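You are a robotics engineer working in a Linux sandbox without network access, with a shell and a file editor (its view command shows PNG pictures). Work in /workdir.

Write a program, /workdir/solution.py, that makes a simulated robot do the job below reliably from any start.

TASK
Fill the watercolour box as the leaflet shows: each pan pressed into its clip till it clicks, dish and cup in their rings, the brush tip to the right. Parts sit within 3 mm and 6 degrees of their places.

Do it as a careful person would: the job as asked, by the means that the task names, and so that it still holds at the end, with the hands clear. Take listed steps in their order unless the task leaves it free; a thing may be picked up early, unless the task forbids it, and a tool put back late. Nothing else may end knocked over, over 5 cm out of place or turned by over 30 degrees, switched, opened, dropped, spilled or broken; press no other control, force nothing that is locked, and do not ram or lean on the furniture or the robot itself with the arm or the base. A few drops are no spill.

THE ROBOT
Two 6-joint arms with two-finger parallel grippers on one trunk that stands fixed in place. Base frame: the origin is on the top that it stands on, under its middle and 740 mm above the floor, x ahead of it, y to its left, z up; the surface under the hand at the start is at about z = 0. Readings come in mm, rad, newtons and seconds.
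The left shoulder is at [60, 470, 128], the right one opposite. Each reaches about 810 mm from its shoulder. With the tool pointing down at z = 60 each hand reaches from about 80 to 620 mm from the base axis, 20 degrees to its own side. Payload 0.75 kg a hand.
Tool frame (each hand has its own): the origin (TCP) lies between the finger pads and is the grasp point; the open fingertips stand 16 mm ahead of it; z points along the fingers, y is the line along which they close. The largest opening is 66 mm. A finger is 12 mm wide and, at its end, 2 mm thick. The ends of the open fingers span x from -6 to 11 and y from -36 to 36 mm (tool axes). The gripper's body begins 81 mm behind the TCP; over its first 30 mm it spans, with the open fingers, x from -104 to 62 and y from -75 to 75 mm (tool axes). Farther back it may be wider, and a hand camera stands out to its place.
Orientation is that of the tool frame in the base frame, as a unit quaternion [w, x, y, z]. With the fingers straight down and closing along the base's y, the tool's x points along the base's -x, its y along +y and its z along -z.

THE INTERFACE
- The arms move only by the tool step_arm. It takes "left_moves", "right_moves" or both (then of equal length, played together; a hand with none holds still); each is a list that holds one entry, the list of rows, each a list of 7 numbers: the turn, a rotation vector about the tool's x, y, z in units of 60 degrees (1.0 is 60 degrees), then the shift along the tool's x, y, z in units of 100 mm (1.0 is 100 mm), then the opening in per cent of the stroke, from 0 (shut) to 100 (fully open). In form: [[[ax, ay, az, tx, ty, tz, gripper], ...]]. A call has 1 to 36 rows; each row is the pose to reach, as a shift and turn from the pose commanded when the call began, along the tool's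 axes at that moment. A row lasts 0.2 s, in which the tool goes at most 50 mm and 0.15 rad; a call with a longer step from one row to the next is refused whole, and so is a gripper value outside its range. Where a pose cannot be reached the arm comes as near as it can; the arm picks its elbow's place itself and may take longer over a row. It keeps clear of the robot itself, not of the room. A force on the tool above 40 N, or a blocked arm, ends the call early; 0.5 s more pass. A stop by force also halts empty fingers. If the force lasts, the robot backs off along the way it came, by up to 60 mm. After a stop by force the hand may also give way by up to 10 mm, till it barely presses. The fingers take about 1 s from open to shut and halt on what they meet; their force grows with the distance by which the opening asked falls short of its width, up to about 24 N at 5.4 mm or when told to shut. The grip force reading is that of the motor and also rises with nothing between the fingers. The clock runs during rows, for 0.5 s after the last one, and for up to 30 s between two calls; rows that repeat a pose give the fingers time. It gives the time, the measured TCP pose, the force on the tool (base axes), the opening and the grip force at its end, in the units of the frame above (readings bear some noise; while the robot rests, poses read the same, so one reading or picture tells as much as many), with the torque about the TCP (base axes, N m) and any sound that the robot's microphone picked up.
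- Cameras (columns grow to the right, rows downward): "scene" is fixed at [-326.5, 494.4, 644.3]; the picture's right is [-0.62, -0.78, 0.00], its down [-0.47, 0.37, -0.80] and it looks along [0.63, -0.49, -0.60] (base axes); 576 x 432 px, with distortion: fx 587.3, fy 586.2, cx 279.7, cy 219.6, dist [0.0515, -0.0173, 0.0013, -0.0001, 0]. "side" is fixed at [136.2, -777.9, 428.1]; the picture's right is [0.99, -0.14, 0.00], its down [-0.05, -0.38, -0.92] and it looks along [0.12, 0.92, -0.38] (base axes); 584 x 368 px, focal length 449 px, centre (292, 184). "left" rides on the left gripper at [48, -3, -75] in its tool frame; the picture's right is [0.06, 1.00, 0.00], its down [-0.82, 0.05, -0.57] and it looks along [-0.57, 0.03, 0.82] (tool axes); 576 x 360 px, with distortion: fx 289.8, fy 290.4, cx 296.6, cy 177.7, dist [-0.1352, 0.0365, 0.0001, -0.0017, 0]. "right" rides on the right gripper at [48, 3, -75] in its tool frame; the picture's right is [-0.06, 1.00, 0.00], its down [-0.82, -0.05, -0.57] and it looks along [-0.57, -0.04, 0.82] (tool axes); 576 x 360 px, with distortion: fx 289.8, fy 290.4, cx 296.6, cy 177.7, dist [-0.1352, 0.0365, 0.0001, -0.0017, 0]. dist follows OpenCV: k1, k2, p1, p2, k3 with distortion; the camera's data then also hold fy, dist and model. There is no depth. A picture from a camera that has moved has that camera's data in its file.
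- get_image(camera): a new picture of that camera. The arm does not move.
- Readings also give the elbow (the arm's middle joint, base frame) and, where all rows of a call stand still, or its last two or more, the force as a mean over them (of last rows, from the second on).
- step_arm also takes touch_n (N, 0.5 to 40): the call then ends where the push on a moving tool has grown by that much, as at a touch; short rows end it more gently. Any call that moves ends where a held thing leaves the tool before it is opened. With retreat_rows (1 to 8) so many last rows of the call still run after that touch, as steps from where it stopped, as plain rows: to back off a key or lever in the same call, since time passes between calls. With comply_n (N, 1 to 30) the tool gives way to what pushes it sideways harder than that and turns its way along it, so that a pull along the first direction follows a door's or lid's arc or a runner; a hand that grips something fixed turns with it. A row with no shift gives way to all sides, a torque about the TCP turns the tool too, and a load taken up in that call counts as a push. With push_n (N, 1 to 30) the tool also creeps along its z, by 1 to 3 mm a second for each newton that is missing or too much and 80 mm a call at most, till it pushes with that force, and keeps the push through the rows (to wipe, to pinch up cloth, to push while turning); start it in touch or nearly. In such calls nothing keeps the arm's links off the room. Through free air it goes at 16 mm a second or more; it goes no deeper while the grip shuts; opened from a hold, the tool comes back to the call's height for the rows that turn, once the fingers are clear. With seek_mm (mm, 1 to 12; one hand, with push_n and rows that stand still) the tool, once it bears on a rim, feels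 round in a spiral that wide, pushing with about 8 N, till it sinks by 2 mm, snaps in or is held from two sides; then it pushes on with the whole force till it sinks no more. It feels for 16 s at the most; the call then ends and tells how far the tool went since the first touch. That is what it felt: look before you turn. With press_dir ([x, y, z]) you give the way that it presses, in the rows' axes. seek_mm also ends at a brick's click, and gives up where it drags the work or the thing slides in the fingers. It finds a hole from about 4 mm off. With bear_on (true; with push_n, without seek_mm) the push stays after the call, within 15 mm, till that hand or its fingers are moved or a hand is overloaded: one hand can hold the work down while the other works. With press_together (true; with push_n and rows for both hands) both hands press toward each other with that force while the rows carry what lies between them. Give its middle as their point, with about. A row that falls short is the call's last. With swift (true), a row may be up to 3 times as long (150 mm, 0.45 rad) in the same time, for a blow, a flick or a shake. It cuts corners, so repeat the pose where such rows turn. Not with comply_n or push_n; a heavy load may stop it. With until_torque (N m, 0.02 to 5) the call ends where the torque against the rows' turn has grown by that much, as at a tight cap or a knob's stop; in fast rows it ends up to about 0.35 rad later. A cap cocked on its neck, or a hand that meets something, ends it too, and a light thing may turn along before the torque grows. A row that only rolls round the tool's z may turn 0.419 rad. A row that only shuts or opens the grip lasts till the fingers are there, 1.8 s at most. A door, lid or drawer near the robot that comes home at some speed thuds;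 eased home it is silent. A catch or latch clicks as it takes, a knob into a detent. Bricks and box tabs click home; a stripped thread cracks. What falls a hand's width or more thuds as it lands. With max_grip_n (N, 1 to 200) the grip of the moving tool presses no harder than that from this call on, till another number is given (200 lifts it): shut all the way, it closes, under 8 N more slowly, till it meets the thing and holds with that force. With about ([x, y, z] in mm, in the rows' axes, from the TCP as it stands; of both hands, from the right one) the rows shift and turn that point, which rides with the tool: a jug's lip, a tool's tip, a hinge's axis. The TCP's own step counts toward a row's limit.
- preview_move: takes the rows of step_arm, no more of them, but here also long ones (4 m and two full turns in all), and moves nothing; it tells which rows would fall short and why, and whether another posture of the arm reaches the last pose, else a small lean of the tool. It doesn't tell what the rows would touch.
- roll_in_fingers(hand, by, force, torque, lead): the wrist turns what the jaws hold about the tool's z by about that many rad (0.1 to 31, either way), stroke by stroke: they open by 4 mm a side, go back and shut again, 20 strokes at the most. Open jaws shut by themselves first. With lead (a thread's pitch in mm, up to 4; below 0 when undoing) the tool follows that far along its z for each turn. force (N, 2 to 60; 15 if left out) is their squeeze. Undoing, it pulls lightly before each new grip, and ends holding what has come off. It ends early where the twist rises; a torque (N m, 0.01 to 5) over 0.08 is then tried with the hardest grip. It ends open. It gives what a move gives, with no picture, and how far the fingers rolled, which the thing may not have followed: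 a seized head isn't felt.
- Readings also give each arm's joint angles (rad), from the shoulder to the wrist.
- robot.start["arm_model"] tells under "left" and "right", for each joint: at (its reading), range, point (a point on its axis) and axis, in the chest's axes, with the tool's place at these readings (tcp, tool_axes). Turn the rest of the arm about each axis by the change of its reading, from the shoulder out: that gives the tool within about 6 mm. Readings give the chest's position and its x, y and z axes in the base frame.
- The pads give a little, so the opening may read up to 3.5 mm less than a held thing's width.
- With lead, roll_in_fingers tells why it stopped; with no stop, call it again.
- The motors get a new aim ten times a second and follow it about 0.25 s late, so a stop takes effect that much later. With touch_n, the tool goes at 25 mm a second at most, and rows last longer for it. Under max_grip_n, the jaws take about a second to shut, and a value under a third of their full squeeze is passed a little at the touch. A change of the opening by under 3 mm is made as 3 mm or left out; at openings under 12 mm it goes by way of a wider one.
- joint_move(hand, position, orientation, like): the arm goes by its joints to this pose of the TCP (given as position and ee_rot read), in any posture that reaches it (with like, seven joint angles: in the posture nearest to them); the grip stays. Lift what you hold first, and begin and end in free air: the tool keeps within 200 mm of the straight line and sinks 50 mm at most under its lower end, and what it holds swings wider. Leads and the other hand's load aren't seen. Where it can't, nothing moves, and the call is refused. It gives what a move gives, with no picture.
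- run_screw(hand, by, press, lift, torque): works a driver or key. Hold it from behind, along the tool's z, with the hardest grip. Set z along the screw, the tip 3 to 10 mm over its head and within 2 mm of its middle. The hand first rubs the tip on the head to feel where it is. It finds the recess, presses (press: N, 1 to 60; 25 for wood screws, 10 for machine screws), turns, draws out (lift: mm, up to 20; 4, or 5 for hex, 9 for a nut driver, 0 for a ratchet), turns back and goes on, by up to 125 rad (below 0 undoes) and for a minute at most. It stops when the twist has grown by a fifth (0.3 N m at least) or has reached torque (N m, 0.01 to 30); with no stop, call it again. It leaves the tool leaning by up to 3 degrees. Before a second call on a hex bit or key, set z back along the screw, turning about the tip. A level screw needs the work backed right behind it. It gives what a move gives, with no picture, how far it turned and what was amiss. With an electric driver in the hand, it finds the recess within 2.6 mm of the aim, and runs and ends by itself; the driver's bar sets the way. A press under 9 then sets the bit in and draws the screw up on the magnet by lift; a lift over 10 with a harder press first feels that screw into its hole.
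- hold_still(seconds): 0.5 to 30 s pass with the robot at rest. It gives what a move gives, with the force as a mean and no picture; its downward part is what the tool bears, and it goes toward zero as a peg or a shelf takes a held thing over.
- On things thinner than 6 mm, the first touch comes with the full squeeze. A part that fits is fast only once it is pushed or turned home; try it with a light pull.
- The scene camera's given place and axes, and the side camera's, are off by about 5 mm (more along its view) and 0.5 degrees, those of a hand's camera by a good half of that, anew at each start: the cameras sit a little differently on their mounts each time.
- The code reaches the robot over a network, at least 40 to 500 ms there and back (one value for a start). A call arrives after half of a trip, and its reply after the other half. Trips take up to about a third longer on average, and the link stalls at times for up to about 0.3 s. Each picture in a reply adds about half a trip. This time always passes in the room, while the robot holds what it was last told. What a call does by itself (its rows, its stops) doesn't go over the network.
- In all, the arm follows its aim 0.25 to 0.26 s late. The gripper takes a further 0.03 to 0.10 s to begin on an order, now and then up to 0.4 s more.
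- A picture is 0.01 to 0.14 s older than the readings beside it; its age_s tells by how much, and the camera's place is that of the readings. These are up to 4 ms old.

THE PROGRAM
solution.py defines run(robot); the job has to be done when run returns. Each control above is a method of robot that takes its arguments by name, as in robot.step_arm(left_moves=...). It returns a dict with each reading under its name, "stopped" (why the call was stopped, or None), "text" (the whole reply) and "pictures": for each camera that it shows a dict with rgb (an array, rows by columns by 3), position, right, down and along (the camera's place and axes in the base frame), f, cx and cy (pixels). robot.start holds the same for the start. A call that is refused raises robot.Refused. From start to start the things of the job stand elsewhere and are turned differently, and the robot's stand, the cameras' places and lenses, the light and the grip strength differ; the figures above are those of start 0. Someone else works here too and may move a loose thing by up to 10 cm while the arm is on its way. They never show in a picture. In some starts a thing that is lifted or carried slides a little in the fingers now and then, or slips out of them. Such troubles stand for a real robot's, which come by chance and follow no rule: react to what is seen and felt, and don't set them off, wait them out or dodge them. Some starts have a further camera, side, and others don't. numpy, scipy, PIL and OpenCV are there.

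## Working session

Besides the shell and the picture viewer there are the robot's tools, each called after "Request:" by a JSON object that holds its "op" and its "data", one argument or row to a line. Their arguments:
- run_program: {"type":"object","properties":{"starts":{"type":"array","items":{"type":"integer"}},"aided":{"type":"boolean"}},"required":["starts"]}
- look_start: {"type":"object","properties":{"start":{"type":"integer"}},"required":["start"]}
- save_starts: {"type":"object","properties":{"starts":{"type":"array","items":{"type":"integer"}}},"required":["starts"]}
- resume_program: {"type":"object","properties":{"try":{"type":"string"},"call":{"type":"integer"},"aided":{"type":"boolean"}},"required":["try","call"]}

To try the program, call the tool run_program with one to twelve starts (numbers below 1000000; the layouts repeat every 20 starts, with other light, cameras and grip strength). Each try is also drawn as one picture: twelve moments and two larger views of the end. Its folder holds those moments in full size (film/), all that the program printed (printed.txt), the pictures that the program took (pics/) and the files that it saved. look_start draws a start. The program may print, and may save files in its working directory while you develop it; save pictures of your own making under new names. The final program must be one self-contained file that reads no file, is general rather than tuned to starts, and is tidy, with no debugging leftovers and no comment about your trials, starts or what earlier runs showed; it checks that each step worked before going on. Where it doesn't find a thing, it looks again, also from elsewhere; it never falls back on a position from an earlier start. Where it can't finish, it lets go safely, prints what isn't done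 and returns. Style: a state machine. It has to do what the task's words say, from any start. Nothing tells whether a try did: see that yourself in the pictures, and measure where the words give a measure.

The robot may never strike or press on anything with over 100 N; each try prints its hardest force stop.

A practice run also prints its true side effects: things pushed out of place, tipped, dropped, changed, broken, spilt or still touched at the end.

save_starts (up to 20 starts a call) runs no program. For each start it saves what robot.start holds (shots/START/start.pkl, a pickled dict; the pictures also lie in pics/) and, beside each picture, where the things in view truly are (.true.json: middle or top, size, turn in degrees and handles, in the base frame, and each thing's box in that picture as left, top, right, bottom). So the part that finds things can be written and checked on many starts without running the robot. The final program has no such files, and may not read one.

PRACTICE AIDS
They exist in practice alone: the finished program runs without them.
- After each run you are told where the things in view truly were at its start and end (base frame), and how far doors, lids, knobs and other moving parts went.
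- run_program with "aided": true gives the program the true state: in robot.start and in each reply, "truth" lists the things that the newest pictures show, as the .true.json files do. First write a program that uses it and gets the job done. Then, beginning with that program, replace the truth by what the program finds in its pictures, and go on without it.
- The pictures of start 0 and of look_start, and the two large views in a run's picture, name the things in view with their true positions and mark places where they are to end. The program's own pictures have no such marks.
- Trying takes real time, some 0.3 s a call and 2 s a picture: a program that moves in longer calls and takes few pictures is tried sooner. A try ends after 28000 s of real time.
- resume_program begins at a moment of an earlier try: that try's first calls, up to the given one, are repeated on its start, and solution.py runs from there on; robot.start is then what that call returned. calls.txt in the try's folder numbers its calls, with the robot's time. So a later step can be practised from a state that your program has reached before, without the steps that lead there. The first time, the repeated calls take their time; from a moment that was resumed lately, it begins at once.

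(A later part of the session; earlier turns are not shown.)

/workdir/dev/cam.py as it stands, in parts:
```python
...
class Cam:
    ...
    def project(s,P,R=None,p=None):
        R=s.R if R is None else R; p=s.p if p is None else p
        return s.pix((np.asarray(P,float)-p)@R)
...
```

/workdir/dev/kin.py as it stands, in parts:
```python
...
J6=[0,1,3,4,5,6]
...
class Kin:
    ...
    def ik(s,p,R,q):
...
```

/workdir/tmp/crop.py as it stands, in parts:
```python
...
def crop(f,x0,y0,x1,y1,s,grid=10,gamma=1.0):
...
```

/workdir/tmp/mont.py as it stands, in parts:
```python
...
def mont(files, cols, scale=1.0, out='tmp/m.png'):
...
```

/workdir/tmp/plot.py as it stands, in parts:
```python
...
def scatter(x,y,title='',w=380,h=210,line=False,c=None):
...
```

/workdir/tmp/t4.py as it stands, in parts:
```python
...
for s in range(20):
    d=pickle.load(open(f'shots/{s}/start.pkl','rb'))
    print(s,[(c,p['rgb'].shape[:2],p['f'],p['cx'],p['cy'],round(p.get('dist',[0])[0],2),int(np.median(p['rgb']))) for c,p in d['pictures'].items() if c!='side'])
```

```bash
cd /workdir; cat dev/e3.py dev/boxfit.py tmp/t8.py; cat tmp/mont.py tmp/crop.py tmp/plot.py
```

```text
def R2quat(R):
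    x,y,z,w=Rot.from_matrix(R).as_quat(); return [float(w),float(x),float(y),float(z)]
def run(robot):
    L=Arm(robot,'left'); R=Arm(robot,'right')
    LOG.append(dict(kind='start',reply=robot.start))
    F=open('dbg.txt','w')
    def short(r): return ' | '.join(l for l in r['text'].split('\n') if not l.startswith(('right','chest','left_elbow')))
    K=Kin(robot.start,'left'); rng=np.random.default_rng(1)
    def sync(p,Rr):
        q=L.last['left_joint angles']
        L.last=robot.joint_move(hand='left',position=[float(x) for x in p],orientation=R2quat(Rr),like=q); L.p=np.array(p,float); L.R=Rr
        LOG.append(dict(kind='move',arm='left',p=L.p,R=L.R,g=L.g,kw={'sync':1},reply={k:v for k,v in L.last.items() if k!='pictures'}))
        print('sync',p,short(L.last),file=F)
    try:
        R.go([250,-420,230],down(0),say=False)
        sync([361,209,220],down(0))
        L.go([330,0,120],down(-90,10),say=False)
        L.go([330,0,80],down(-90,10),say=False)
        q0=K.ik(L.p,L.R,np.array(L.last['left_joint angles'])[J6])
        D=np.array([6,12,10,3,3,6])*1e-3
        for k in range(90):
            qc=q0+rng.normal(0,1.5,6)*D*np.array([1,1,1,2,2,1])
            if k%10<8: p,Rr=K.fk(qc)
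            else: p,Rr=L.p,L.R
            L.go(p,Rr,hold=(k//10)%3,say=False); LOG[-1]['hold']=(k//10)%3
            if k%10>=7:
                L.last=robot.hold_still(seconds=.5 if k%10<9 else 3); LOG.append(dict(kind='move',arm='left',p=L.p,R=L.R,g=L.g,kw={'still':1},reply={k:v for k,v in L.last.items() if k!='pictures'}))
        L.go([400,80,100],down(-90,0),g=0,say=False,hold=3)
        print('prev',robot.preview_move(left_moves=[[[0,0,0,0,0,0.1,0]]]),file=F)
        print('prev',robot.preview_move(left_moves=[[[0,0,0,-3,0,0,0]]]),file=F)
        print('prev',robot.preview_move(left_moves=[[[0,0,0,0,-3.5,0,0]]]),file=F)
        L.go([400,80,50],say=False); print('at50',short(L.last),file=F)
        for z in (40,30,25,20,15,10,5,0,-5,-10,-15,-20,-10,0,10,20,30,50):
            L.go([400,80,z],say=False,hold=2); print('z',z,short(L.last),file=F)
        L.go([400,80,0],step=5,say=False,touch_n=5); print('touch',short(L.last),file=F)
        L.go(say=False); print('zero',short(L.last),file=F)
        L.go(L.p+[0,0,30],say=False); print('up30',short(L.last),file=F)
        L.go(L.p-[0,0,25],say=False); print('down25',short(L.last),file=F)
        L.go(say=False,hold=15,push_n=20); print('push',short(L.last),file=F)
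        L.go(say=False); print('zero',short(L.last),file=F)
        L.go(L.p+[0,0,30],say=False); print('up30',short(L.last),file=F)
        L.go(L.p+[0,0,30],say=False); print('up30',short(L.last),file=F)
        p,Rr=L.meas(); sync(p,Rr); sync(p,Rr)
        L.go([305,161,70],down(-176),g=100,say=False,hold=3); L.pic()
        L.go([305,161,50],down(-176),g=100,say=False); L.pic()
        L.go([305,161,50],down(-176,25),g=100,say=False); L.pic()
        L.go([305,161,50],down(-86,25),g=100,say=False); L.pic()
        L.pic('scene'); L.pic('side')
    finally:
        save()
import sys; sys.path[:0]=['dev','tmp']
from cam import *; from mont import mont
from scipy.optimize import least_squares
from scipy.ndimage import map_coordinates, gaussian_filter
G0=dict(zf=14.5,zr=18.,wall=2.5,ra=16.,rb=18.,zrail=18.,dh=2.3,zdiv=18.,y0=82.,pitch=26.,x1=44.,x2=-12.,dx=42.,dy=-72.,dri=25.5,dro=27.5,cx=-18.,cy=-72.,cri=17.5,cro=19.5,zring=19.,bias=0.)
def model(G):
    P=[];N=[];ZB=[];K=[]
    def seg(a,b,n,zt,zb,k,m):
        for t in np.linspace(0,1,m):
            P.append([*(np.array(a)*(1-t)+np.array(b)*t),zt]);N.append([*n,0]);ZB.append(zb);K.append(k)
    for w,sg,zb,k in((0,1,12,0),(G['wall'],-1,G['zf'],1)):
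        hx,hy=78-w,108-w
        for s in(1,-1):
            seg((s*hx,-100),(s*hx,100),(s*sg,0),G['zr'],zb,k,60)
            seg((-70,s*hy),(70,s*hy),(0,s*sg),G['zr'],zb,k,44)
    for x in(G['x1'],G['x2']):
        for s in(1,-1):
            seg((x+s*G['rb'],-34),(x+s*G['rb'],94),(s,0),G['zrail'],G['zf'],2,40)
            for i in range(5):
                y=G['y0']-G['pitch']*i
                seg((x+s*G['ra'],y-6),(x+s*G['ra'],y+6),(-s,0),G['zrail'],G['zf'],3,5)
            for i in range(6):
                y=G['y0']+G['pitch']*(.5-i)+s*G['dh']
                seg((x-11,y),(x+11,y),(0,s),G['zdiv'],G['zf'],4,8)
    for cx,cy,ri,ro in((G['dx'],G['dy'],G['dri'],G['dro']),(G['cx'],G['cy'],G['cri'],G['cro'])):
        for a in np.linspace(0,2*np.pi,40,endpoint=False):
            n=np.array([np.cos(a),np.sin(a)])
            for r,sg,k in((ri,-1,5),(ro,1,6)):
                P.append([*(np.array([cx,cy])+r*n),G['zring']]);N.append([*(sg*n),0]);ZB.append(G['zf']);K.append(k)
    return np.array(P),np.array(N,float),np.array(ZB,float),np.array(K)
def fingermask(c):
    m=np.zeros((c.h,c.w),np.uint8)
    cv2.fillPoly(m,[np.array([[-5,152],[60,152],[222,100],[228,150],[175,365],[-5,365]]),np.array([[375,100],[400,100],[520,150],[580,150],[580,365],[440,365],[375,150]])],1)
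    return m
def active(c,M):
    P,N,ZB,K=M; P=P.copy()
    vis=((c.p-P)*N).sum(1)>0
    P[vis&(K<2),2]=ZB[vis&(K<2)]
    return P,vis
def match(c,g,M,rng,mask,usevis=False):
    P,vis=active(c,M); N=M[1]; K=M[3]; T=np.c_[-N[:,1],N[:,0],N[:,2]]
    C=(P-c.p)@c.R
    u=c.project(P); t=c.project(P+T*.5)-u; t/=np.linalg.norm(t,axis=1)[:,None]+1e-9; n=np.c_[-t[:,1],t[:,0]]
    n*=np.sign(((c.project(P+N*.5)-u)*n).sum(1))[:,None]
    ok=(u[:,0]>3)&(u[:,0]<572)&(u[:,1]>3)&(u[:,1]<356)&(C[:,2]>20)&(np.hypot(C[:,0],C[:,1])<1.6*C[:,2])
    ui=np.clip(u,0,[575,359]).astype(int); ok&=mask[ui[:,1],ui[:,0]]==0
    if not usevis: ok&=(~vis)|(K==1)
    s=np.arange(-rng,rng+.1,.25); X=u[:,None]+s[None,:,None]*n[:,None]
    v=map_coordinates(g,[X[...,1],X[...,0]],order=3,mode='nearest',prefilter=False); d=np.gradient(v,axis=1)*4
    j=d.argmax(1); ok&=(d.max(1)>5)&(j>0)&(j<len(s)-1)
    j=np.clip(j,1,len(s)-2); i=np.arange(len(j)); a,b,cc=d[i,j-1],d[i,j],d[i,j+1]
    off=s[j]+.25*np.clip(.5*(a-cc)/(a-2*b+cc-1e-9),-1,1)
    return ok,u+off[:,None]*n,n,d.max(1),vis
def fitpose(c,g,M,mask,rngs=(20,12,6,3,2,2)):
    R0,p0=c.R.copy(),c.p.copy(); x=np.zeros(6)
    for rng in rngs:
        ok,q,n,st,vis=match(c,g,M,rng,mask)
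        if rng>6: ok&=(M[3]==1)&(st>15)
        P,_=active(c,M)
        def res(x): return np.r_[((c.project(P[ok],Rot.from_rotvec(x[:3]).as_matrix()@R0,p0+x[3:])-q[ok])*n[ok]).sum(1),x[:3]/.03*(3 if rng>6 else .3),x[3:]/5*(3 if rng>6 else .3)]
        x=least_squares(res,x,loss='cauchy',f_scale=max(.4,rng/6),x_scale=[.005]*3+[1]*3,max_nfev=8).x
        c.R=Rot.from_rotvec(x[:3]).as_matrix()@R0; c.p=p0+x[3:]
    return x,np.mean(abs(res(x))<.7),ok.sum()
def coarse(c,g,M,mask):
    P,vis=active(c,M); N=M[1]; T=np.c_[-N[:,1],N[:,0],N[:,2]]; C=(P-c.p)@c.R
    u=c.project(P); t=c.project(P+T*.5)-u; t/=np.linalg.norm(t,axis=1)[:,None]+1e-9; n=np.c_[-t[:,1],t[:,0]]
    n*=np.sign(((c.project(P+N*.5)-u)*n).sum(1))[:,None]
    ok=((~vis)|(M[3]==1))&(C[:,2]>20)&(np.hypot(C[:,0],C[:,1])<1.6*C[:,2])
    gs=gaussian_filter(g,1.5); gy,gx=np.gradient(gs); gx[mask>0]=0; gy[mask>0]=0
    best=(-1,)
    P,n=P[ok],n[ok]
    P,n=P[::2],n[::2]
    A=np.radians(np.stack(np.meshgrid(np.arange(-6,6.1,.5),np.arange(-6,6.1,.5)),-1).reshape(-1,2))
    for cc in np.radians([-3,-1.5,0,1.5,3]):
        R=c.R@Rot.from_rotvec([0,0,cc]).as_matrix(); u=c.project(P,R)
        Ja=(c.project(P,R@Rot.from_rotvec([.01,0,0]).as_matrix())-u)/.01; Jb=(c.project(P,R@Rot.from_rotvec([0,.01,0]).as_matrix())-u)/.01
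        ui=np.round(u+A[:,0,None,None]*Ja+A[:,1,None,None]*Jb).astype(int)
        k=(ui[...,0]>=0)&(ui[...,0]<576)&(ui[...,1]>=0)&(ui[...,1]<360); ix=np.where(k,ui[...,1]*576+ui[...,0],0)
        sc=(np.clip(gx.ravel()[ix]*n[:,0]+gy.ravel()[ix]*n[:,1],-15,15)*k).sum(1); j=sc.argmax()
        if sc[j]>best[0]: best=(sc[j],R@Rot.from_rotvec([*A[j],0]).as_matrix())
    c.R=best[1]
if __name__=='__main__':
    V=[]; M=model(G0)
    for run in('004_start0','004_start12','004_start4','004_start5'):
        E=loadpics('runs/'+run)
        for i,e in enumerate(E[:84]):
            c=Cam(e['reply']['pictures'][e['cam']]); 
            b={'004_start0':[295,10,0],'004_start12':[245,10,0],'004_start4':[195,10,0],'004_start5':[295,-40,0]}[run]
            c.p=c.p-b; c.R0,c.p0=c.R.copy(),c.p.copy(); c.e=e; c.run=run; c.i=i; c.b=np.array(b)
            c.g=c.rgb.astype(float).mean(2); c.mask=fingermask(c)
            coarse(c,c.g,M,c.mask)
            x,fr,n=fitpose(c,c.g,M,c.mask,(6,4,3,2,2)); c.fr=fr; c.n=n
            V.append(c)
        print(run,[(round(c.fr,2),c.n) for c in V[-84::4]],flush=True)
    pickle.dump(V,open('tmp/V.pkl','wb'))
import sys; sys.path[:0]=['dev','tmp']
from kin import *; import pickle
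np.set_printoptions(suppress=True,linewidth=220)
O=pickle.load(open('tmp/poses.pkl','rb'))
def skew(v): return np.array([[0,-v[2],v[1]],[v[2],0,-v[0]],[-v[1],v[0],0]])
def feats(K,o,mode):
    p,R,J,P=K.fk(o['q'],True); q=o['q']
    tip=o['p0']+o['R0']@[0,-12,100.]
    A=J[3:].T; Jt=np.r_[np.cross(A,tip-P).T,A.T]
    cols=[np.r_[np.c_[R*2,-skew(tip-o['p0'])@R*.006],np.c_[np.zeros((3,3)),R*.006]]]
    cols.append(Jt*.02)
    if 'g' in mode:
        tq=np.array([np.cross(A[j],(P[4]*.4+p*.6-P[j]))[2] for j in range(6)])/500
        cols.append(Jt*tq*.02)
    if 's' in mode: cols+= [Jt*np.sin(q)*.02,Jt*np.cos(q)*.02]
    if '2' in mode: cols+= [Jt*np.sin(2*q)*.01,Jt*np.cos(2*q)*.01]
    if 'b' in mode: cols.append(np.r_[np.c_[np.eye(3)*3,-skew(tip-P[0])*.01],np.c_[np.zeros((3,3)),np.eye(3)*.01]])
    if 'l' in mode:
        for j in range(1,6):
            a=A[j]; b=np.cross(A[j-1],a); b/=np.linalg.norm(b)+1e-9
            if j==2: b=P[2]-P[1]; b/=np.linalg.norm(b)
            c=np.cross(a,b)
            for v in(b,c): cols.append(np.r_[np.cross(v,tip-P[j]),v][:,None]*.01); cols.append(np.r_[v,0,0,0][:,None]*2)
    y=np.r_[o['p']+o['R']@[0,-12,100.]-tip,Rot.from_matrix(o['R']@o['R0'].T).as_rotvec()]
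    return np.concatenate(cols,1),y
W=np.array([4,4,4,600,600,600.])
for run in('004_start0','004_start12','004_start4','004_start5'):
  st=pickle.load(open(f'runs/{run}/log.pkl','rb'))[0]['reply']
  for arm in('left','right'):
    K=Kin(st,arm); D=[o for o in O if o['run']==run and o['arm']==arm and o['fit']<.3]
    line=''
    for mode in('','g','gb','gs','gs2','gl','gbl','gsl'):
        F=[feats(K,o,mode) for o in D]; X=np.array([f[0] for f in F])*W[:,None]; Y=np.array([f[1] for f in F])*W
        w=np.ones(len(D))
        for it in range(6):
            Xw=(X*w[:,None,None]).reshape(-1,X.shape[2]); x=np.linalg.solve(Xw.T@Xw+np.eye(X.shape[2]),Xw.T@(Y*w[:,None]).ravel())
            r=(X@x-Y); w=1/np.sqrt(1+(r**2).sum(1)/30)
        r=r/W; k=np.array([o['i']%42<22 for o in D])
        line+=f" {mode}:{np.median(np.linalg.norm(r[k,:3],axis=1)):.2f}/{np.degrees(np.median(np.linalg.norm(r[k,3:],axis=1))):.2f}"
        if mode=='g': xg=x
    print(run,arm,len(D),line); print('    ',(xg*np.r_[2,2,2,.35,.35,.35,[1.15]*12]).round(1))
import cv2, numpy as np, sys
def mont(files, cols, scale=1.0, out='tmp/m.png'):
    ims=[cv2.imread(f) if isinstance(f,str) else f for f in files]
    ims=[i for i in ims if i is not None]
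    ims=[cv2.resize(i,None,fx=scale,fy=scale,interpolation=cv2.INTER_CUBIC if scale>1 else cv2.INTER_AREA) for i in ims]
    h=max(i.shape[0] for i in ims); w=max(i.shape[1] for i in ims)
    rows=(len(ims)+cols-1)//cols
    M=np.zeros((rows*h,cols*w,3),np.uint8)
    for k,i in enumerate(ims):
        M[k//cols*h:k//cols*h+i.shape[0], k%cols*w:k%cols*w+i.shape[1]]=i
    cv2.imwrite(out,M)
if __name__=='__main__':
    mont(sys.argv[4:],int(sys.argv[2]),float(sys.argv[3]),sys.argv[1])
import cv2,sys,numpy as np
def crop(f,x0,y0,x1,y1,s,grid=10,gamma=1.0):
    im=cv2.imread(f) if isinstance(f,str) else f
    c=cv2.resize(im[y0:y1,x0:x1],None,fx=s,fy=s,interpolation=cv2.INTER_CUBIC)
    if gamma!=1: c=(255*(c/255.)**gamma).astype(np.uint8)
    if grid:
        for x in range(-(-x0//grid)*grid,x1,grid):
            X=int((x-x0+.5)*s); cv2.line(c,(X,0),(X,8),(0,255,0),1)
            if x%(2*grid)==0: cv2.putText(c,str(x),(X-12,22),0,.45,(0,255,0),1)
        for y in range(-(-y0//grid)*grid,y1,grid):
            Y=int((y-y0+.5)*s); cv2.line(c,(0,Y),(8,Y),(0,255,0),1)
            if y%(2*grid)==0: cv2.putText(c,str(y),(10,Y+5),0,.45,(0,255,0),1)
    return c
if __name__=='__main__':
    a=sys.argv
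    cv2.imwrite(a[1],crop(a[2],*map(int,a[3:8]),gamma=float(a[8]) if len(a)>8 else 1))
import cv2,numpy as np
def scatter(x,y,title='',w=380,h=210,line=False,c=None):
    im=np.full((h,w,3),255,np.uint8); x=np.asarray(x,float); y=np.asarray(y,float)
    x0,x1,y0,y1=x.min(),x.max()+1e-9,y.min(),y.max()+1e-9
    X=(35+(x-x0)/(x1-x0)*(w-45)).astype(int); Y=(h-18-(y-y0)/(y1-y0)*(h-36)).astype(int)
    if y0<0<y1: yy=int(h-18+y0/(y1-y0)*(h-36)); cv2.line(im,(35,yy),(w,yy),(200,200,200))
    if x0<0<x1: xx=int(35-x0/(x1-x0)*(w-45)); cv2.line(im,(xx,0),(xx,h),(200,200,200))
    for i,(a,b) in enumerate(zip(X,Y)):
        t=i/len(X) if c is None else c[i]
        cv2.circle(im,(a,b),2,(int(255*(1-t)),0,int(255*t)),-1)
    if line: cv2.polylines(im,[np.c_[X,Y].astype(np.int32)],False,(150,150,150))
    for s,p in((f'{y1:.1f}',(0,22)),(f'{y0:.1f}',(0,h-18)),(f'{x0:.1f}',(30,h-3)),(f'{x1:.1f}',(w-45,h-3)),(title,(60,11))): cv2.putText(im,s,p,0,.4,(0,0,0))
    return im
```

```bash
cd /workdir; export OMP_NUM_THREADS=1 OPENBLAS_NUM_THREADS=1; cat > tmp/f1.py <<'E'
import sys; sys.path[:0]=['dev','tmp']
from kin import *; import pickle
from plot import scatter; from mont import mont
np.set_printoptions(suppress=True,linewidth=220,precision=1)
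L=pickle.load(open('runs/005_start11/log.pkl','rb'))
st=L[0]['reply']; K=Kin(st,'left')
M=[e for e in L if e['kind']=='move' and e['arm']=='left']
prev=None; D=[]
for i,e in enumerate(M[:125]):
    r=e['reply']; q=np.array(r['left_joint angles'])[J6]
    qc=K.ik(e['p'],e['R'],q)
    D.append((qc,q,e.get('hold',-1),e['kw'],np.array(r['left_position']),r['left_force']))
q0=np.mean([d[0] for d in D[3:]],0)
for d in D[2:45]: print(((d[0]-q0)*1e3),((d[1]-q0)*1e3),d[2],d[3],d[4],d[5])
ims=[]
for j in range(6):
    x=[(D[i][0][j]-D[i-1][1][j])*1e3 for i in range(4,len(D))]; y=[(D[i][1][j]-D[i-1][1][j])*1e3 for i in range(4,len(D))]
    ims.append(scatter(x,y,f'j{j}'))
mont(ims,3,1,'tmp/a.png')
E
python3 tmp/f1.py
```

```text
[ 7.9 -5.1  2.1  2.5 -4.8  6.5] [3.3 4.1 0.4 0.8 0.7 5.4] -1 {} [331.6   2.3  75. ] [-0.4, -0.5, 1.5]
[11.   9.7  7.1 -9.2  3.4 10.5] [ 3.3 19.1  8.4 -8.2  3.7  4.4] 0 {} [331.1   6.   64.3] [0.8, -0.9, 2.2]
[ 3.   5.3  7.6  5.2 -4.5 11.4] [ 3.3 19.1 12.4  2.8 -2.3  4.4] 0 {} [329.5   4.9  63.3] [-1.8, 3.6, 0.3]
[ 1.3 -8.1 -5.1  7.9 -4.4  3.9] [  3.3  19.1  12.4   3.8 -11.3   4.4] 0 {} [330.6   3.3  63.7] [1.2, -3.5, -1.2]
[ 0.8 -9.8  2.2  0.   6.9 15.6] [ 3.3 19.1 12.4  5.8 -1.3  4.4] 0 {} [329.4   5.2  63.6] [3.5, -6.8, 0.2]
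[-16.5 -39.1  -0.5  -1.3  -2.9   8.5] [-14.7  -1.9  12.4  -1.2  -1.3   5.4] 0 {} [339.    9.9  74.2] [0.3, -1.3, -3.3]
[ 26.9 -25.1  -3.5  20.9   1.   12.5] [27.3 -1.9 12.4 17.8  0.7 11.4] 0 {} [317.   -3.3  74.7] [-2.7, 2.9, -1.9]
[  3.3 -34.8   4.6   3.5 -15.8   0.4] [  6.3  -1.9  12.4   5.8 -15.3   4.4] 0 {} [330.    0.6  74.9] [1.2, -2.3, -0.8]
[  7.2 -22.1   0.6   3.4  -4.5   1.9] [  6.3  -1.9  12.4  -1.2 -11.3   5.4] 0 {} [330.4   2.   75.1] [0.7, -0.5, -0.4]
[  7.2 -22.1   0.6   3.4  -4.5   1.9] [  6.3  -1.9  12.4  -1.2 -11.3   5.4] -1 {'still': 1} [330.4   2.   75.1] [1.5, -1.5, 0.0]
[  7.2 -22.1   0.6   3.4  -4.5   1.9] [  6.3  -1.9  12.4  -1.2 -11.3   5.4] 0 {} [330.3   2.   75.1] [0.8, -2.0, -0.2]
[  7.2 -22.1   0.6   3.4  -4.5   1.9] [  6.3  -1.9  12.4  -1.2 -11.3   5.4] -1 {'still': 1} [330.2   2.   75.1] [0.8, -1.6, -0.1]
[  7.2 -22.1   0.6   3.4  -4.5   1.9] [  6.3  -1.9  12.4  -1.2 -11.3   5.4] 0 {} [330.2   2.   75.1] [0.8, -1.3, -1.0]
[  7.2 -22.1   0.6   3.4  -4.5   1.9] [  8.3  -1.9  12.4  -2.2 -11.3   7.4] -1 {'still': 1} [329.9   2.   75.1] [1.6, -1.6, -0.1]
[  8.4  -0.2 -12.6  -7.5  -3.    2.3] [  8.3  11.1   5.4 -13.2  -2.3   4.4] 1 {} [331.6   3.1  69.9] [-4.6, 6.3, -0.5]
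[ 10.    8.5 -22.6   4.8   6.2   3.8] [ 8.3 16.1  0.4 -1.2  2.7  4.4] 1 {} [329.6   1.9  68.8] [-3.7, 7.0, -1.3]
[ 0.6  8.4  5.9 10.6 -7.9 -6.8] [ 4.3 18.1 12.4  7.8 -9.3 -1.6] 1 {} [329.2   2.6  65. ] [1.4, -2.0, 2.0]
[  6.9 -13.2  13.8   4.3 -19.5  -4.3] [  4.3  18.1  15.4   3.8 -13.3  -1.6] 1 {} [329.4   3.3  63.9] [2.3, -2.7, 0.8]
[15.8  7.1 -7.5  2.5 -0.8 10.7] [11.3 18.1 10.4  2.8  0.7  5.4] 1 {} [326.1   2.8  64.9] [-4.4, 7.2, -0.6]
[ 15.8  -0.5   0.7   0.2   4.7 -13.8] [11.3 18.1  8.4  0.8  7.7 -8.6] 1 {} [325.9   4.3  64.8] [-1.3, 2.6, 0.2]
[  6.6  -4.5 -19.3   5.5 -10.6  14.3] [10.3 18.1  3.4  3.8 -8.3  4.4] 1 {} [328.1   0.1  67. ] [-1.9, 3.8, -1.8]
[  6.7   6.9  20.4   6.  -12.7  -7.1] [ 10.3  18.1  26.4   3.8 -13.3  -1.6] 1 {} [325.7   4.4  60.1] [1.0, -3.2, 2.2]
[  6.7   6.9  20.4   6.  -12.7  -7.1] [ 10.3  18.1  26.4   3.8 -13.3  -2.6] -1 {'still': 1} [325.6   4.6  59.8] [0.9, -2.5, 2.2]
[  6.7   6.9  20.4   6.  -12.7  -7.1] [ 10.3  18.1  28.4   3.8 -13.3  -2.6] 1 {} [325.1   4.7  59.3] [1.5, -3.2, 1.5]
[  6.7   6.9  20.4   6.  -12.7  -7.1] [ 10.3  18.1  29.4   3.8 -13.3  -2.6] -1 {'still': 1} [325.1   4.9  59.1] [1.7, -3.8, 1.4]
[  6.7   6.9  20.4   6.  -12.7  -7.1] [ 10.3  18.1  29.4   3.8 -13.3  -2.6] 1 {} [325.1   5.   58.9] [2.4, -2.9, 1.4]
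[  6.7   6.9  20.4   6.  -12.7  -7.1] [ 10.3  18.1  31.4   3.8 -15.3  -4.6] -1 {'still': 1} [324.9   5.5  58.5] [0.9, -2.1, 0.7]
[ 21.6 -32.6 -34.9   8.1  18.1  -2.5] [22.3 -1.9 -5.6  3.8  9.7 -1.6] 2 {} [322.9  -3.1  80.6] [0.2, 1.0, -2.9]
[ -3.4   5.5 -10.5  -2.   -7.9  11.3] [-2.7 18.1 -6.6  0.8 -1.3  4.4] 2 {} [335.2   2.9  70.4] [-1.6, 2.1, 0.9]
[ 4.2 -0.1 -0.5 -5.1 -7.7 -2. ] [ 1.3 18.1  8.4 -4.2 -8.3  4.4] 2 {} [333.3   4.9  65.5] [0.5, -0.6, 0.4]
[  7.9 -25.4 -14.3  15.6  -5.3   6. ] [ 6.3 11.1  0.4  9.8 -2.3  5.4] 2 {} [329.6   0.5  72.2] [1.4, -1.9, -1.6]
[ 12.5 -12.7  -1.3   6.3  -2.2  -3.9] [ 6.3  9.1  8.4  5.8 -8.3  0.4] 2 {} [328.7   1.5  70.2] [4.1, -5.5, 0.5]
[ 15.4 -15.8 -13.7  -5.6  -8.3  21.2] [ 8.3  9.1  7.4  0.8 -4.3 11.4] 2 {} [329.4   1.7  70.9] [-0.7, 3.4, -2.2]
[ -2.7  -2.2 -29.9   2.5   3.3   4.4] [ 1.3  9.1 -5.6  0.8 -4.3  4.4] 2 {} [334.5   1.4  74.5] [-3.3, 6.0, -1.7]
[ 2.2 -1.  12.6  8.5 13.   8.4] [ 1.3  9.1 12.4  2.8 10.7  4.4] 2 {} [329.6   7.6  68.5] [0.9, -0.7, 1.7]
[ 2.2 -1.  12.6  8.5 13.   8.4] [ 1.3  9.1 14.4  2.8 10.7  4.4] -1 {'still': 1} [329.5   7.7  68.2] [0.6, -0.6, 1.8]
[ 2.2 -1.  12.6  8.5 13.   8.4] [ 1.3 11.1 14.4  2.8 12.7  4.4] 2 {} [329.4   7.8  67.8] [0.2, -0.8, 1.2]
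[ 2.2 -1.  12.6  8.5 13.   8.4] [ 1.3 11.1 14.4  2.8 12.7  4.4] -1 {'still': 1} [329.3   7.9  67.5] [-0.1, 0.3, 2.3]
[ 2.2 -1.  12.6  8.5 13.   8.4] [ 1.3 11.1 14.4  2.8 12.7  4.4] 2 {} [329.1   8.1  67.2] [-0.3, 0.3, 1.8]
[ 2.2 -1.  12.6  8.5 13.   8.4] [ 1.3 11.1 15.4  2.8 12.7  4.4] -1 {'still': 1} [328.7   8.3  66.4] [-0.5, -0.4, 1.1]
[ 12.3  -2.2 -11.9  28.4   3.1  -3.7] [ 8.3 11.1  8.4 21.8  5.7  4.4] 0 {} [324.9   2.3  69.2] [-4.0, 5.8, -0.9]
[  0.9  -3.6 -21.2   4.   -8.9  17.5] [ 4.3 11.1  3.4  7.8 -9.3  9.4] 0 {} [331.1   0.5  70.8] [-3.0, 3.7, -1.1]
[ 16.5 -53.9   2.8 -12.    5.2   8. ] [ 13.3 -22.9   7.4 -15.2   3.7   9.4] 0 {} [329.    1.9  87.5] [5.5, -8.2, 0.2]
```

View /workdir/tmp/a.png

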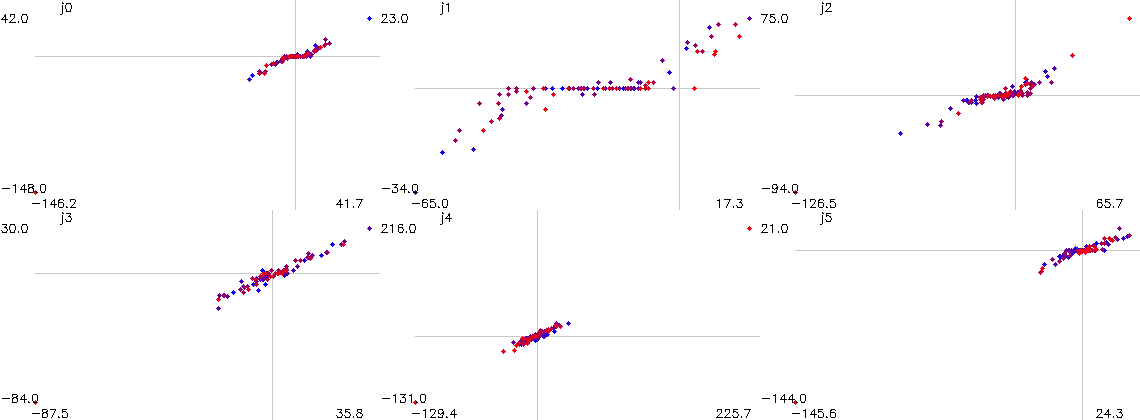

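```bash
cd /workdir; export OMP_NUM_THREADS=1 OPENBLAS_NUM_THREADS=1; cat >> tmp/f1.py <<'E'
ims=[]
N=[i for i in range(4,len(D)) if abs(D[i][0]-q0).max()<.07 and abs(D[i-1][0]-q0).max()<.07 and not D[i][3]]
for j in range(6):
    x=[(D[i][0][j]-D[i-1][1][j])*1e3 for i in N]; y=[(D[i][1][j]-D[i-1][1][j])*1e3 for i in N]
    ims.append(scatter(x,y,f'j{j}',c=[D[i][2]/2 for i in N]))
mont(ims,3,1,'tmp/a.png')
E
python3 tmp/f1.py >/dev/null; ls runs/005_start11/pics; python3 tmp/mont.py tmp/b.png 2 1 runs/005_start11/pics/00[1-9]_left.png runs/005_start11/pics/*[1-9][0-9]*_left.png
```

```text
000_left.json
000_left.png
000_right.json
000_right.png
000_scene.json
000_scene.png
000_side.json
000_side.png
184_left.json
184_left.png
186_left.json
186_left.png
188_left.json
188_left.png
191_left.json
191_left.png
192_scene.json
192_scene.png
193_side.json
193_side.png[ WARN:0@0.019] global loadsave.cpp:275 findDecoder imread_('runs/005_start11/pics/00[1-9]_left.png'): can't open/read file: check file path/integrity
```

View /workdir/tmp/a.png

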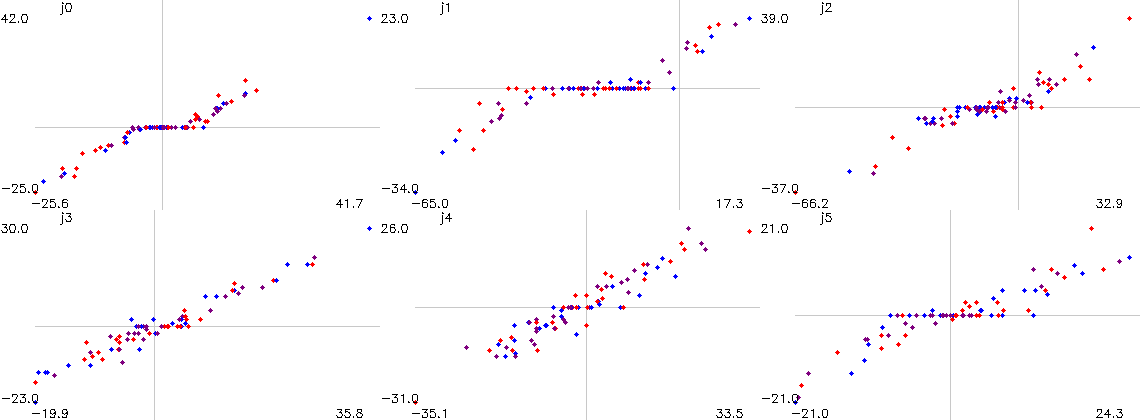

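View /workdir/tmp/b.png

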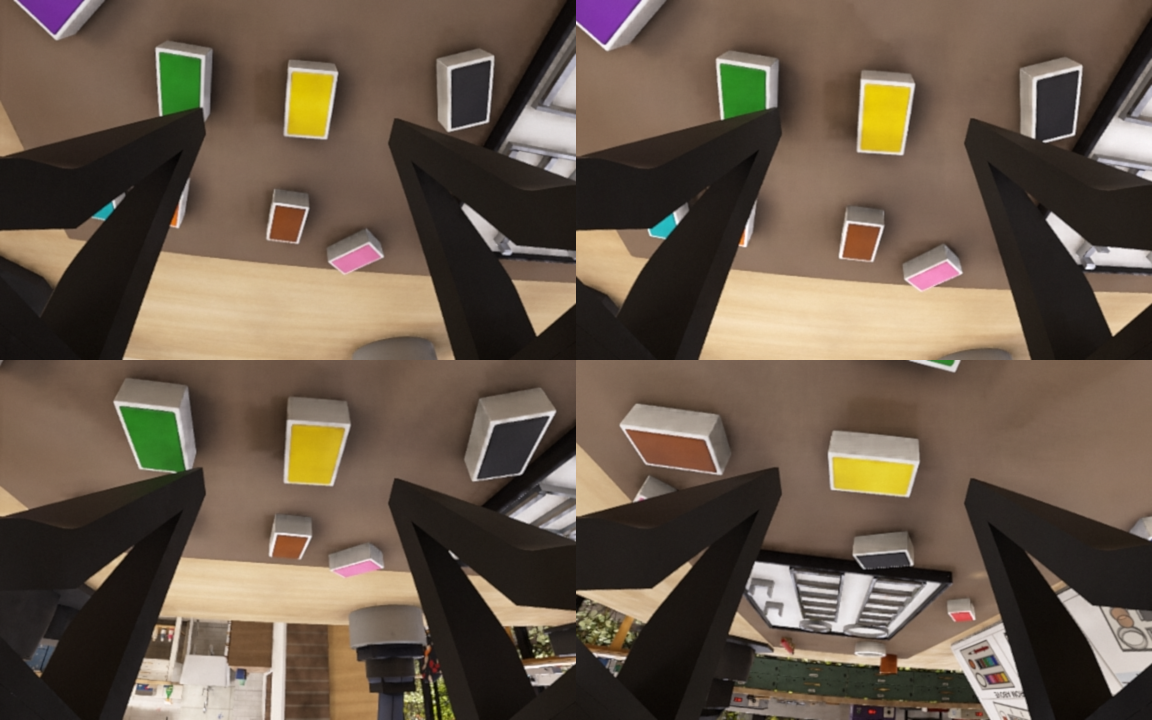

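```bash
cd /workdir; ls start0/pics pics; python3 - <<'E'
import json
t=json.load(open('shots/0/pics/000_scene.true.json'))
for x in (t if isinstance(t,list) else t.get('things',t)): print(x)
E
```

```text
pics:

start0/pics:
000_left.json
000_left.png
000_right.json
000_right.png
000_scene.json
000_scene.png
000_side.json
000_side.png
{'name': 'porcelain mixing dish', 'centre': [367.0, -177.0, 20.0], 'size': [49.0, 49.0, 16.0], 'yaw': -154.0, 'tilt': 0, 'foot_top_z': [12.0, 28.0], 'box': [315, 161, 340, 180]}
{'name': 'copper water cup', 'centre': [396.0, -259.0, 29.0], 'size': [33.0, 33.0, 34.0], 'yaw': -153.0, 'tilt': 0, 'foot_top_z': [12.0, 46.0], 'box': [339, 136, 357, 158]}
{'name': 'pocket brush', 'centre': [226.0, -246.0, 23.0], 'size': [153.0, 10.0, 10.0], 'yaw': -90.0, 'tilt': 5, 'foot_top_z': [18.0, 28.0], 'box': [376, 175, 434, 206]}
{'name': 'paint pan', 'centre': [323.0, 222.0, 18.0], 'size': [19.0, 30.0, 12.0], 'yaw': 162.0, 'tilt': 0, 'foot_top_z': [12.0, 24.0], 'box': [145, 260, 167, 277]}
{'name': 'paint pan', 'centre': [254.0, 241.0, 18.0], 'size': [19.0, 30.0, 12.0], 'yaw': 98.0, 'tilt': 0, 'foot_top_z': [12.0, 24.0], 'box': [157, 288, 180, 309]}
{'name': 'paint pan', 'centre': [427.0, 192.0, 18.0], 'size': [19.0, 30.0, 12.0], 'yaw': -177.0, 'tilt': 0, 'foot_top_z': [12.0, 24.0], 'box': [131, 220, 154, 237]}
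{'name': 'paint pan', 'centre': [191.0, 162.0, 18.0], 'size': [19.0, 30.0, 12.0], 'yaw': -88.0, 'tilt': 0, 'foot_top_z': [12.0, 24.0], 'box': [225, 287, 248, 310]}
{'name': 'paint pan', 'centre': [381.0, 291.0, 18.0], 'size': [19.0, 30.0, 12.0], 'yaw': 77.0, 'tilt': 0, 'foot_top_z': [12.0, 24.0], 'box': [91, 257, 108, 277]}
{'name': 'paint pan', 'centre': [375.0, 211.0, 18.0], 'size': [19.0, 30.0, 12.0], 'yaw': -91.0, 'tilt': 0, 'foot_top_z': [12.0, 24.0], 'box': [137, 239, 157, 258]}
{'name': 'paint pan', 'centre': [182.0, 316.0, 18.0], 'size': [19.0, 30.0, 12.0], 'yaw': -74.0, 'tilt': 0, 'foot_top_z': [12.0, 24.0], 'box': [132, 341, 159, 366]}
{'name': 'paint pan', 'centre': [305.0, 263.0, 18.0], 'size': [19.0, 30.0, 12.0], 'yaw': -93.0, 'tilt': 0, 'foot_top_z': [12.0, 24.0], 'box': [128, 275, 149, 297]}
{'name': 'paint pan', 'centre': [189.0, 225.0, 18.0], 'size': [19.0, 30.0, 12.0], 'yaw': -20.0, 'tilt': 0, 'foot_top_z': [12.0, 24.0], 'box': [189, 310, 213, 329]}
{'name': 'paint pan', 'centre': [270.0, 150.0, 18.0], 'size': [19.0, 30.0, 12.0], 'yaw': -79.0, 'tilt': 0, 'foot_top_z': [12.0, 24.0], 'box': [203, 257, 225, 277]}
{'name': 'enamel paint box', 'centre': [295.0, 10.0, 20.0], 'size': [216.0, 156.0, 16.0], 'yaw': -90.0, 'tilt': 0, 'foot_top_z': [12.0, 29.0], 'box': [197, 183, 352, 278]}
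{'name': 'watercolour ware board', 'centre': [320.0, 10.0, 12.0], 'size': [700.0, 280.0, 24.0], 'yaw': -90.0, 'tilt': 0, 'foot_top_z': [0.0, 25.0], 'box': [37, 131, 458, 379]}
{'name': 'watercolour box leaflet', 'centre': [590.0, 62.0, 133.0], 'size': [420.0, 193.0, 265.0], 'yaw': -86.0, 'tilt': 0, 'foot_top_z': [0.0, 265.0], 'box': [35, 7, 274, 237]}
```

View /workdir/start0/pics/000_right.png

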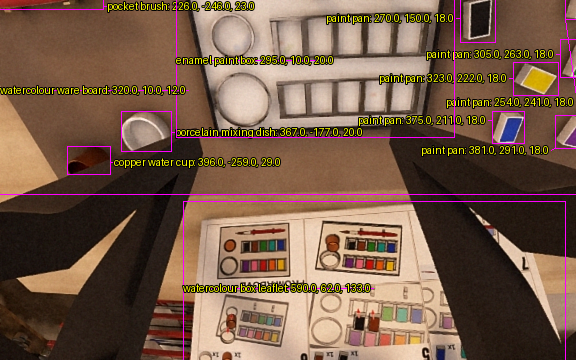

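```bash
cd /workdir; ls runs/003_start11/pics | grep png | tr '\n' ' '; python3 tmp/mont.py tmp/a.png 2 1 runs/003_start11/pics/025_right.png runs/003_start11/pics/032_right.png runs/003_start11/pics/034_right.png runs/003_start11/pics/023_right.png 2>/dev/null
```

```text
000_left.png 000_right.png 000_scene.png 000_side.png 002_right.png 004_right.png 006_right.png 009_right.png 011_right.png 013_right.png 016_right.png 018_right.png 020_right.png 023_right.png 025_right.png 027_right.png 030_right.png 032_right.png 034_right.png 037_right.png 038_scene.png 039_side.png 041_left.png 043_left.png 
```

View /workdir/tmp/a.png

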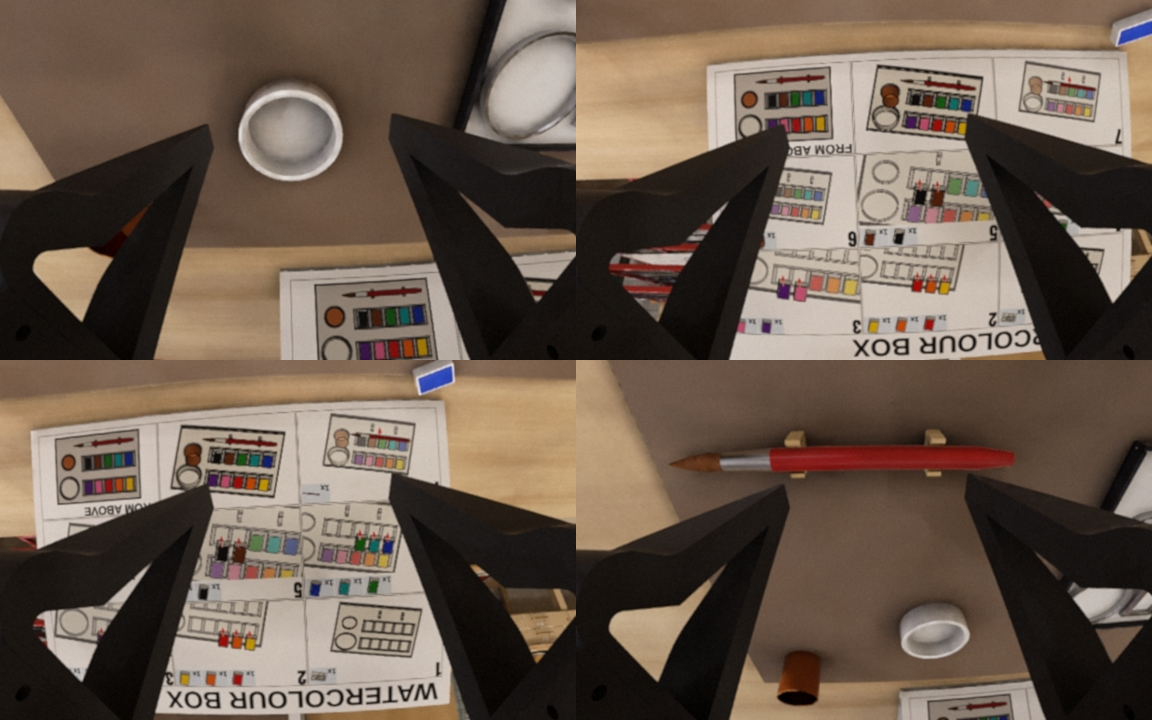

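```bash
cd /workdir; python3 - <<'E'
import sys; sys.path[:0]=['dev','tmp']
from crop import crop; from mont import mont
a=crop('runs/003_start11/pics/025_right.png',305,265,455,360,6)
b=crop('runs/003_start11/pics/023_right.png',80,60,450,130,3)
mont([a,b],1,1,'tmp/a.png')
E
```

```text
(no output)
```

View /workdir/tmp/a.png

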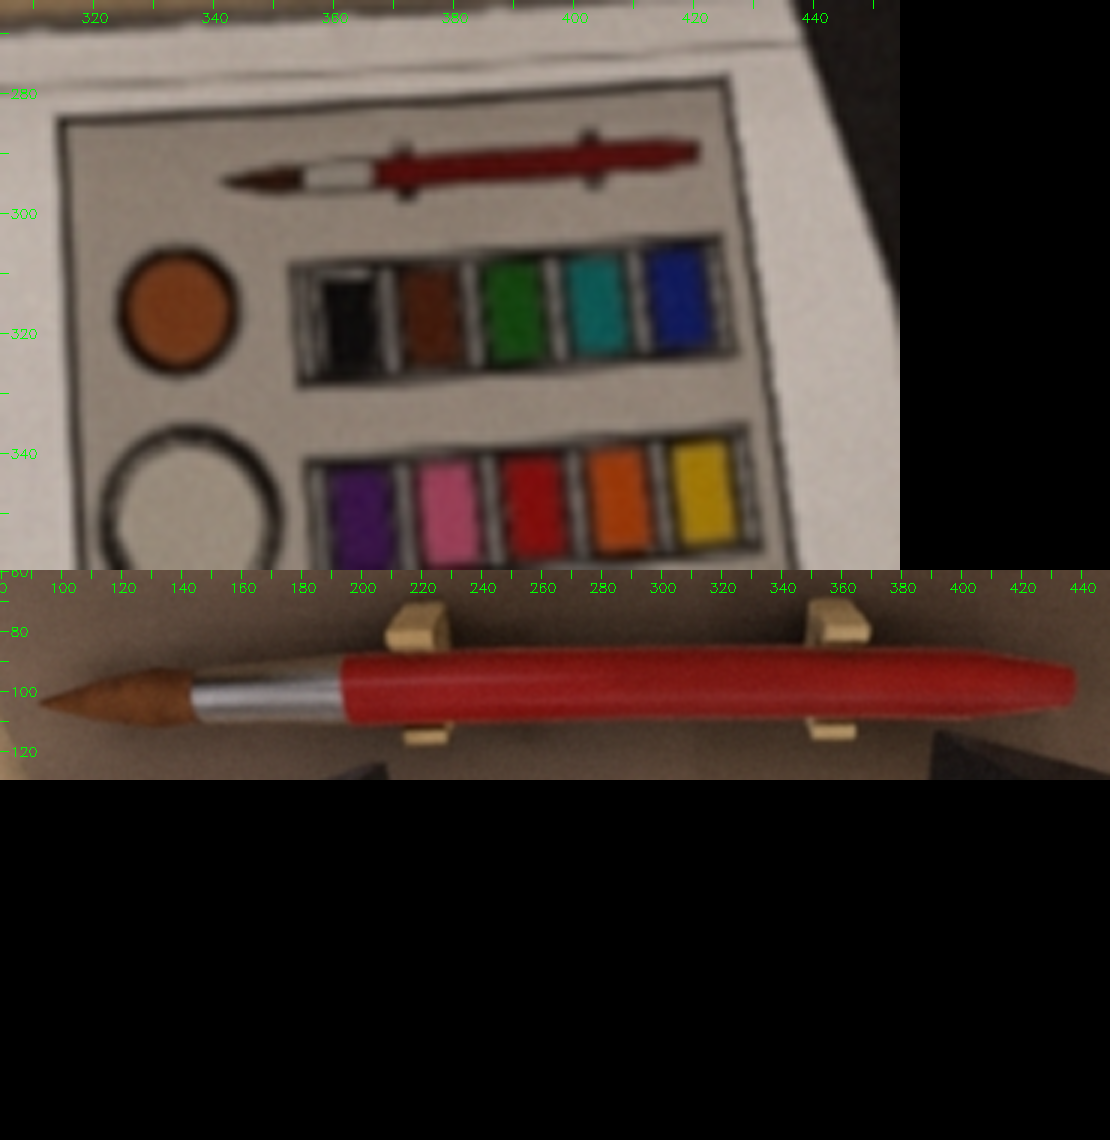

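```bash
cd /workdir; cat > tmp/l1.py <<'E'
import sys,json,os; sys.path[:0]=['dev','tmp']
from cam import *; from mont import mont
ims=[]
for s in range(20):
    st=pickle.load(open(f'shots/{s}/start.pkl','rb'))
    T=None
    for c in st['pictures']:
        for x in json.load(open(f'shots/{s}/pics/000_{c}.true.json')):
            if 'leaflet' in x['name']: T=x
    cx,cy,_=T['centre']; a=np.radians(T['yaw']+90); ex=np.array([np.cos(a),np.sin(a),0]); ey=np.array([-np.sin(a),np.cos(a),0])
    u,v=np.meshgrid(np.linspace(210,-210,280),np.linspace(.6,0,130))
    P=np.array([cx,cy,0])+u[...,None]*ey+(v[...,None]*150-95)*ex+v[...,None]*265*np.array([0,0,1])
    c=Cam(st['pictures']['scene']); uv=c.project(P).astype(np.float32)
    im=cv2.remap(c.rgb[...,::-1].copy(),uv[...,0],uv[...,1],cv2.INTER_CUBIC); cv2.putText(im,str(s),(3,14),0,.5,(0,255,0))
    ims.append(im)
mont(ims,4,1.1,'tmp/a.png')
E
python3 tmp/l1.py
```

```text
Traceback (most recent call last):
  File "/workdir/tmp/l1.py", line 9, in <module>
    if 'leaflet' in x['name']: T=x
                    ~^^^^^^^^
TypeError: string indices must be integers, not 'str'
```

View /workdir/tmp/a.png

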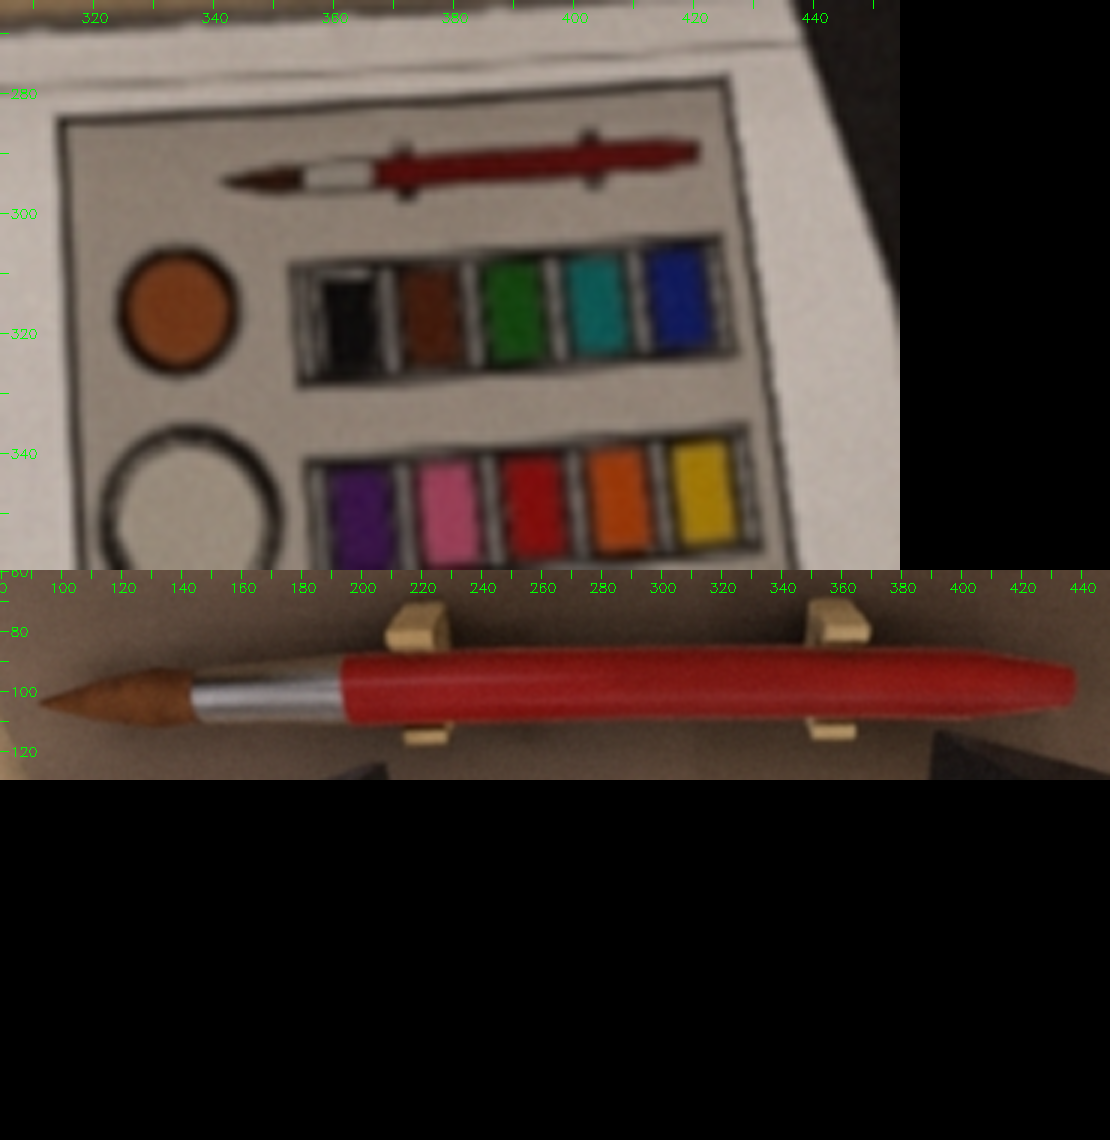

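```bash
cd /workdir; sed -i "s/true.json')):/true.json'))['things']:/" tmp/l1.py; python3 tmp/l1.py && echo ok
```

```text
Traceback (most recent call last):
  File "/workdir/tmp/l1.py", line 10, in <module>
    cx,cy,_=T['centre']; a=np.radians(T['yaw']+90); ex=np.array([np.cos(a),np.sin(a),0]); ey=np.array([-np.sin(a),np.cos(a),0])
            ~^^^^^^^^^^
TypeError: 'NoneType' object is not subscriptable
```

```bash
cd /workdir; sed -i "s/^    cx,cy,_=T/    if T is None: print('none',s); continue\n    cx,cy,_=T/" tmp/l1.py; python3 tmp/l1.py && echo ok
```

```text
none 7
ok
```

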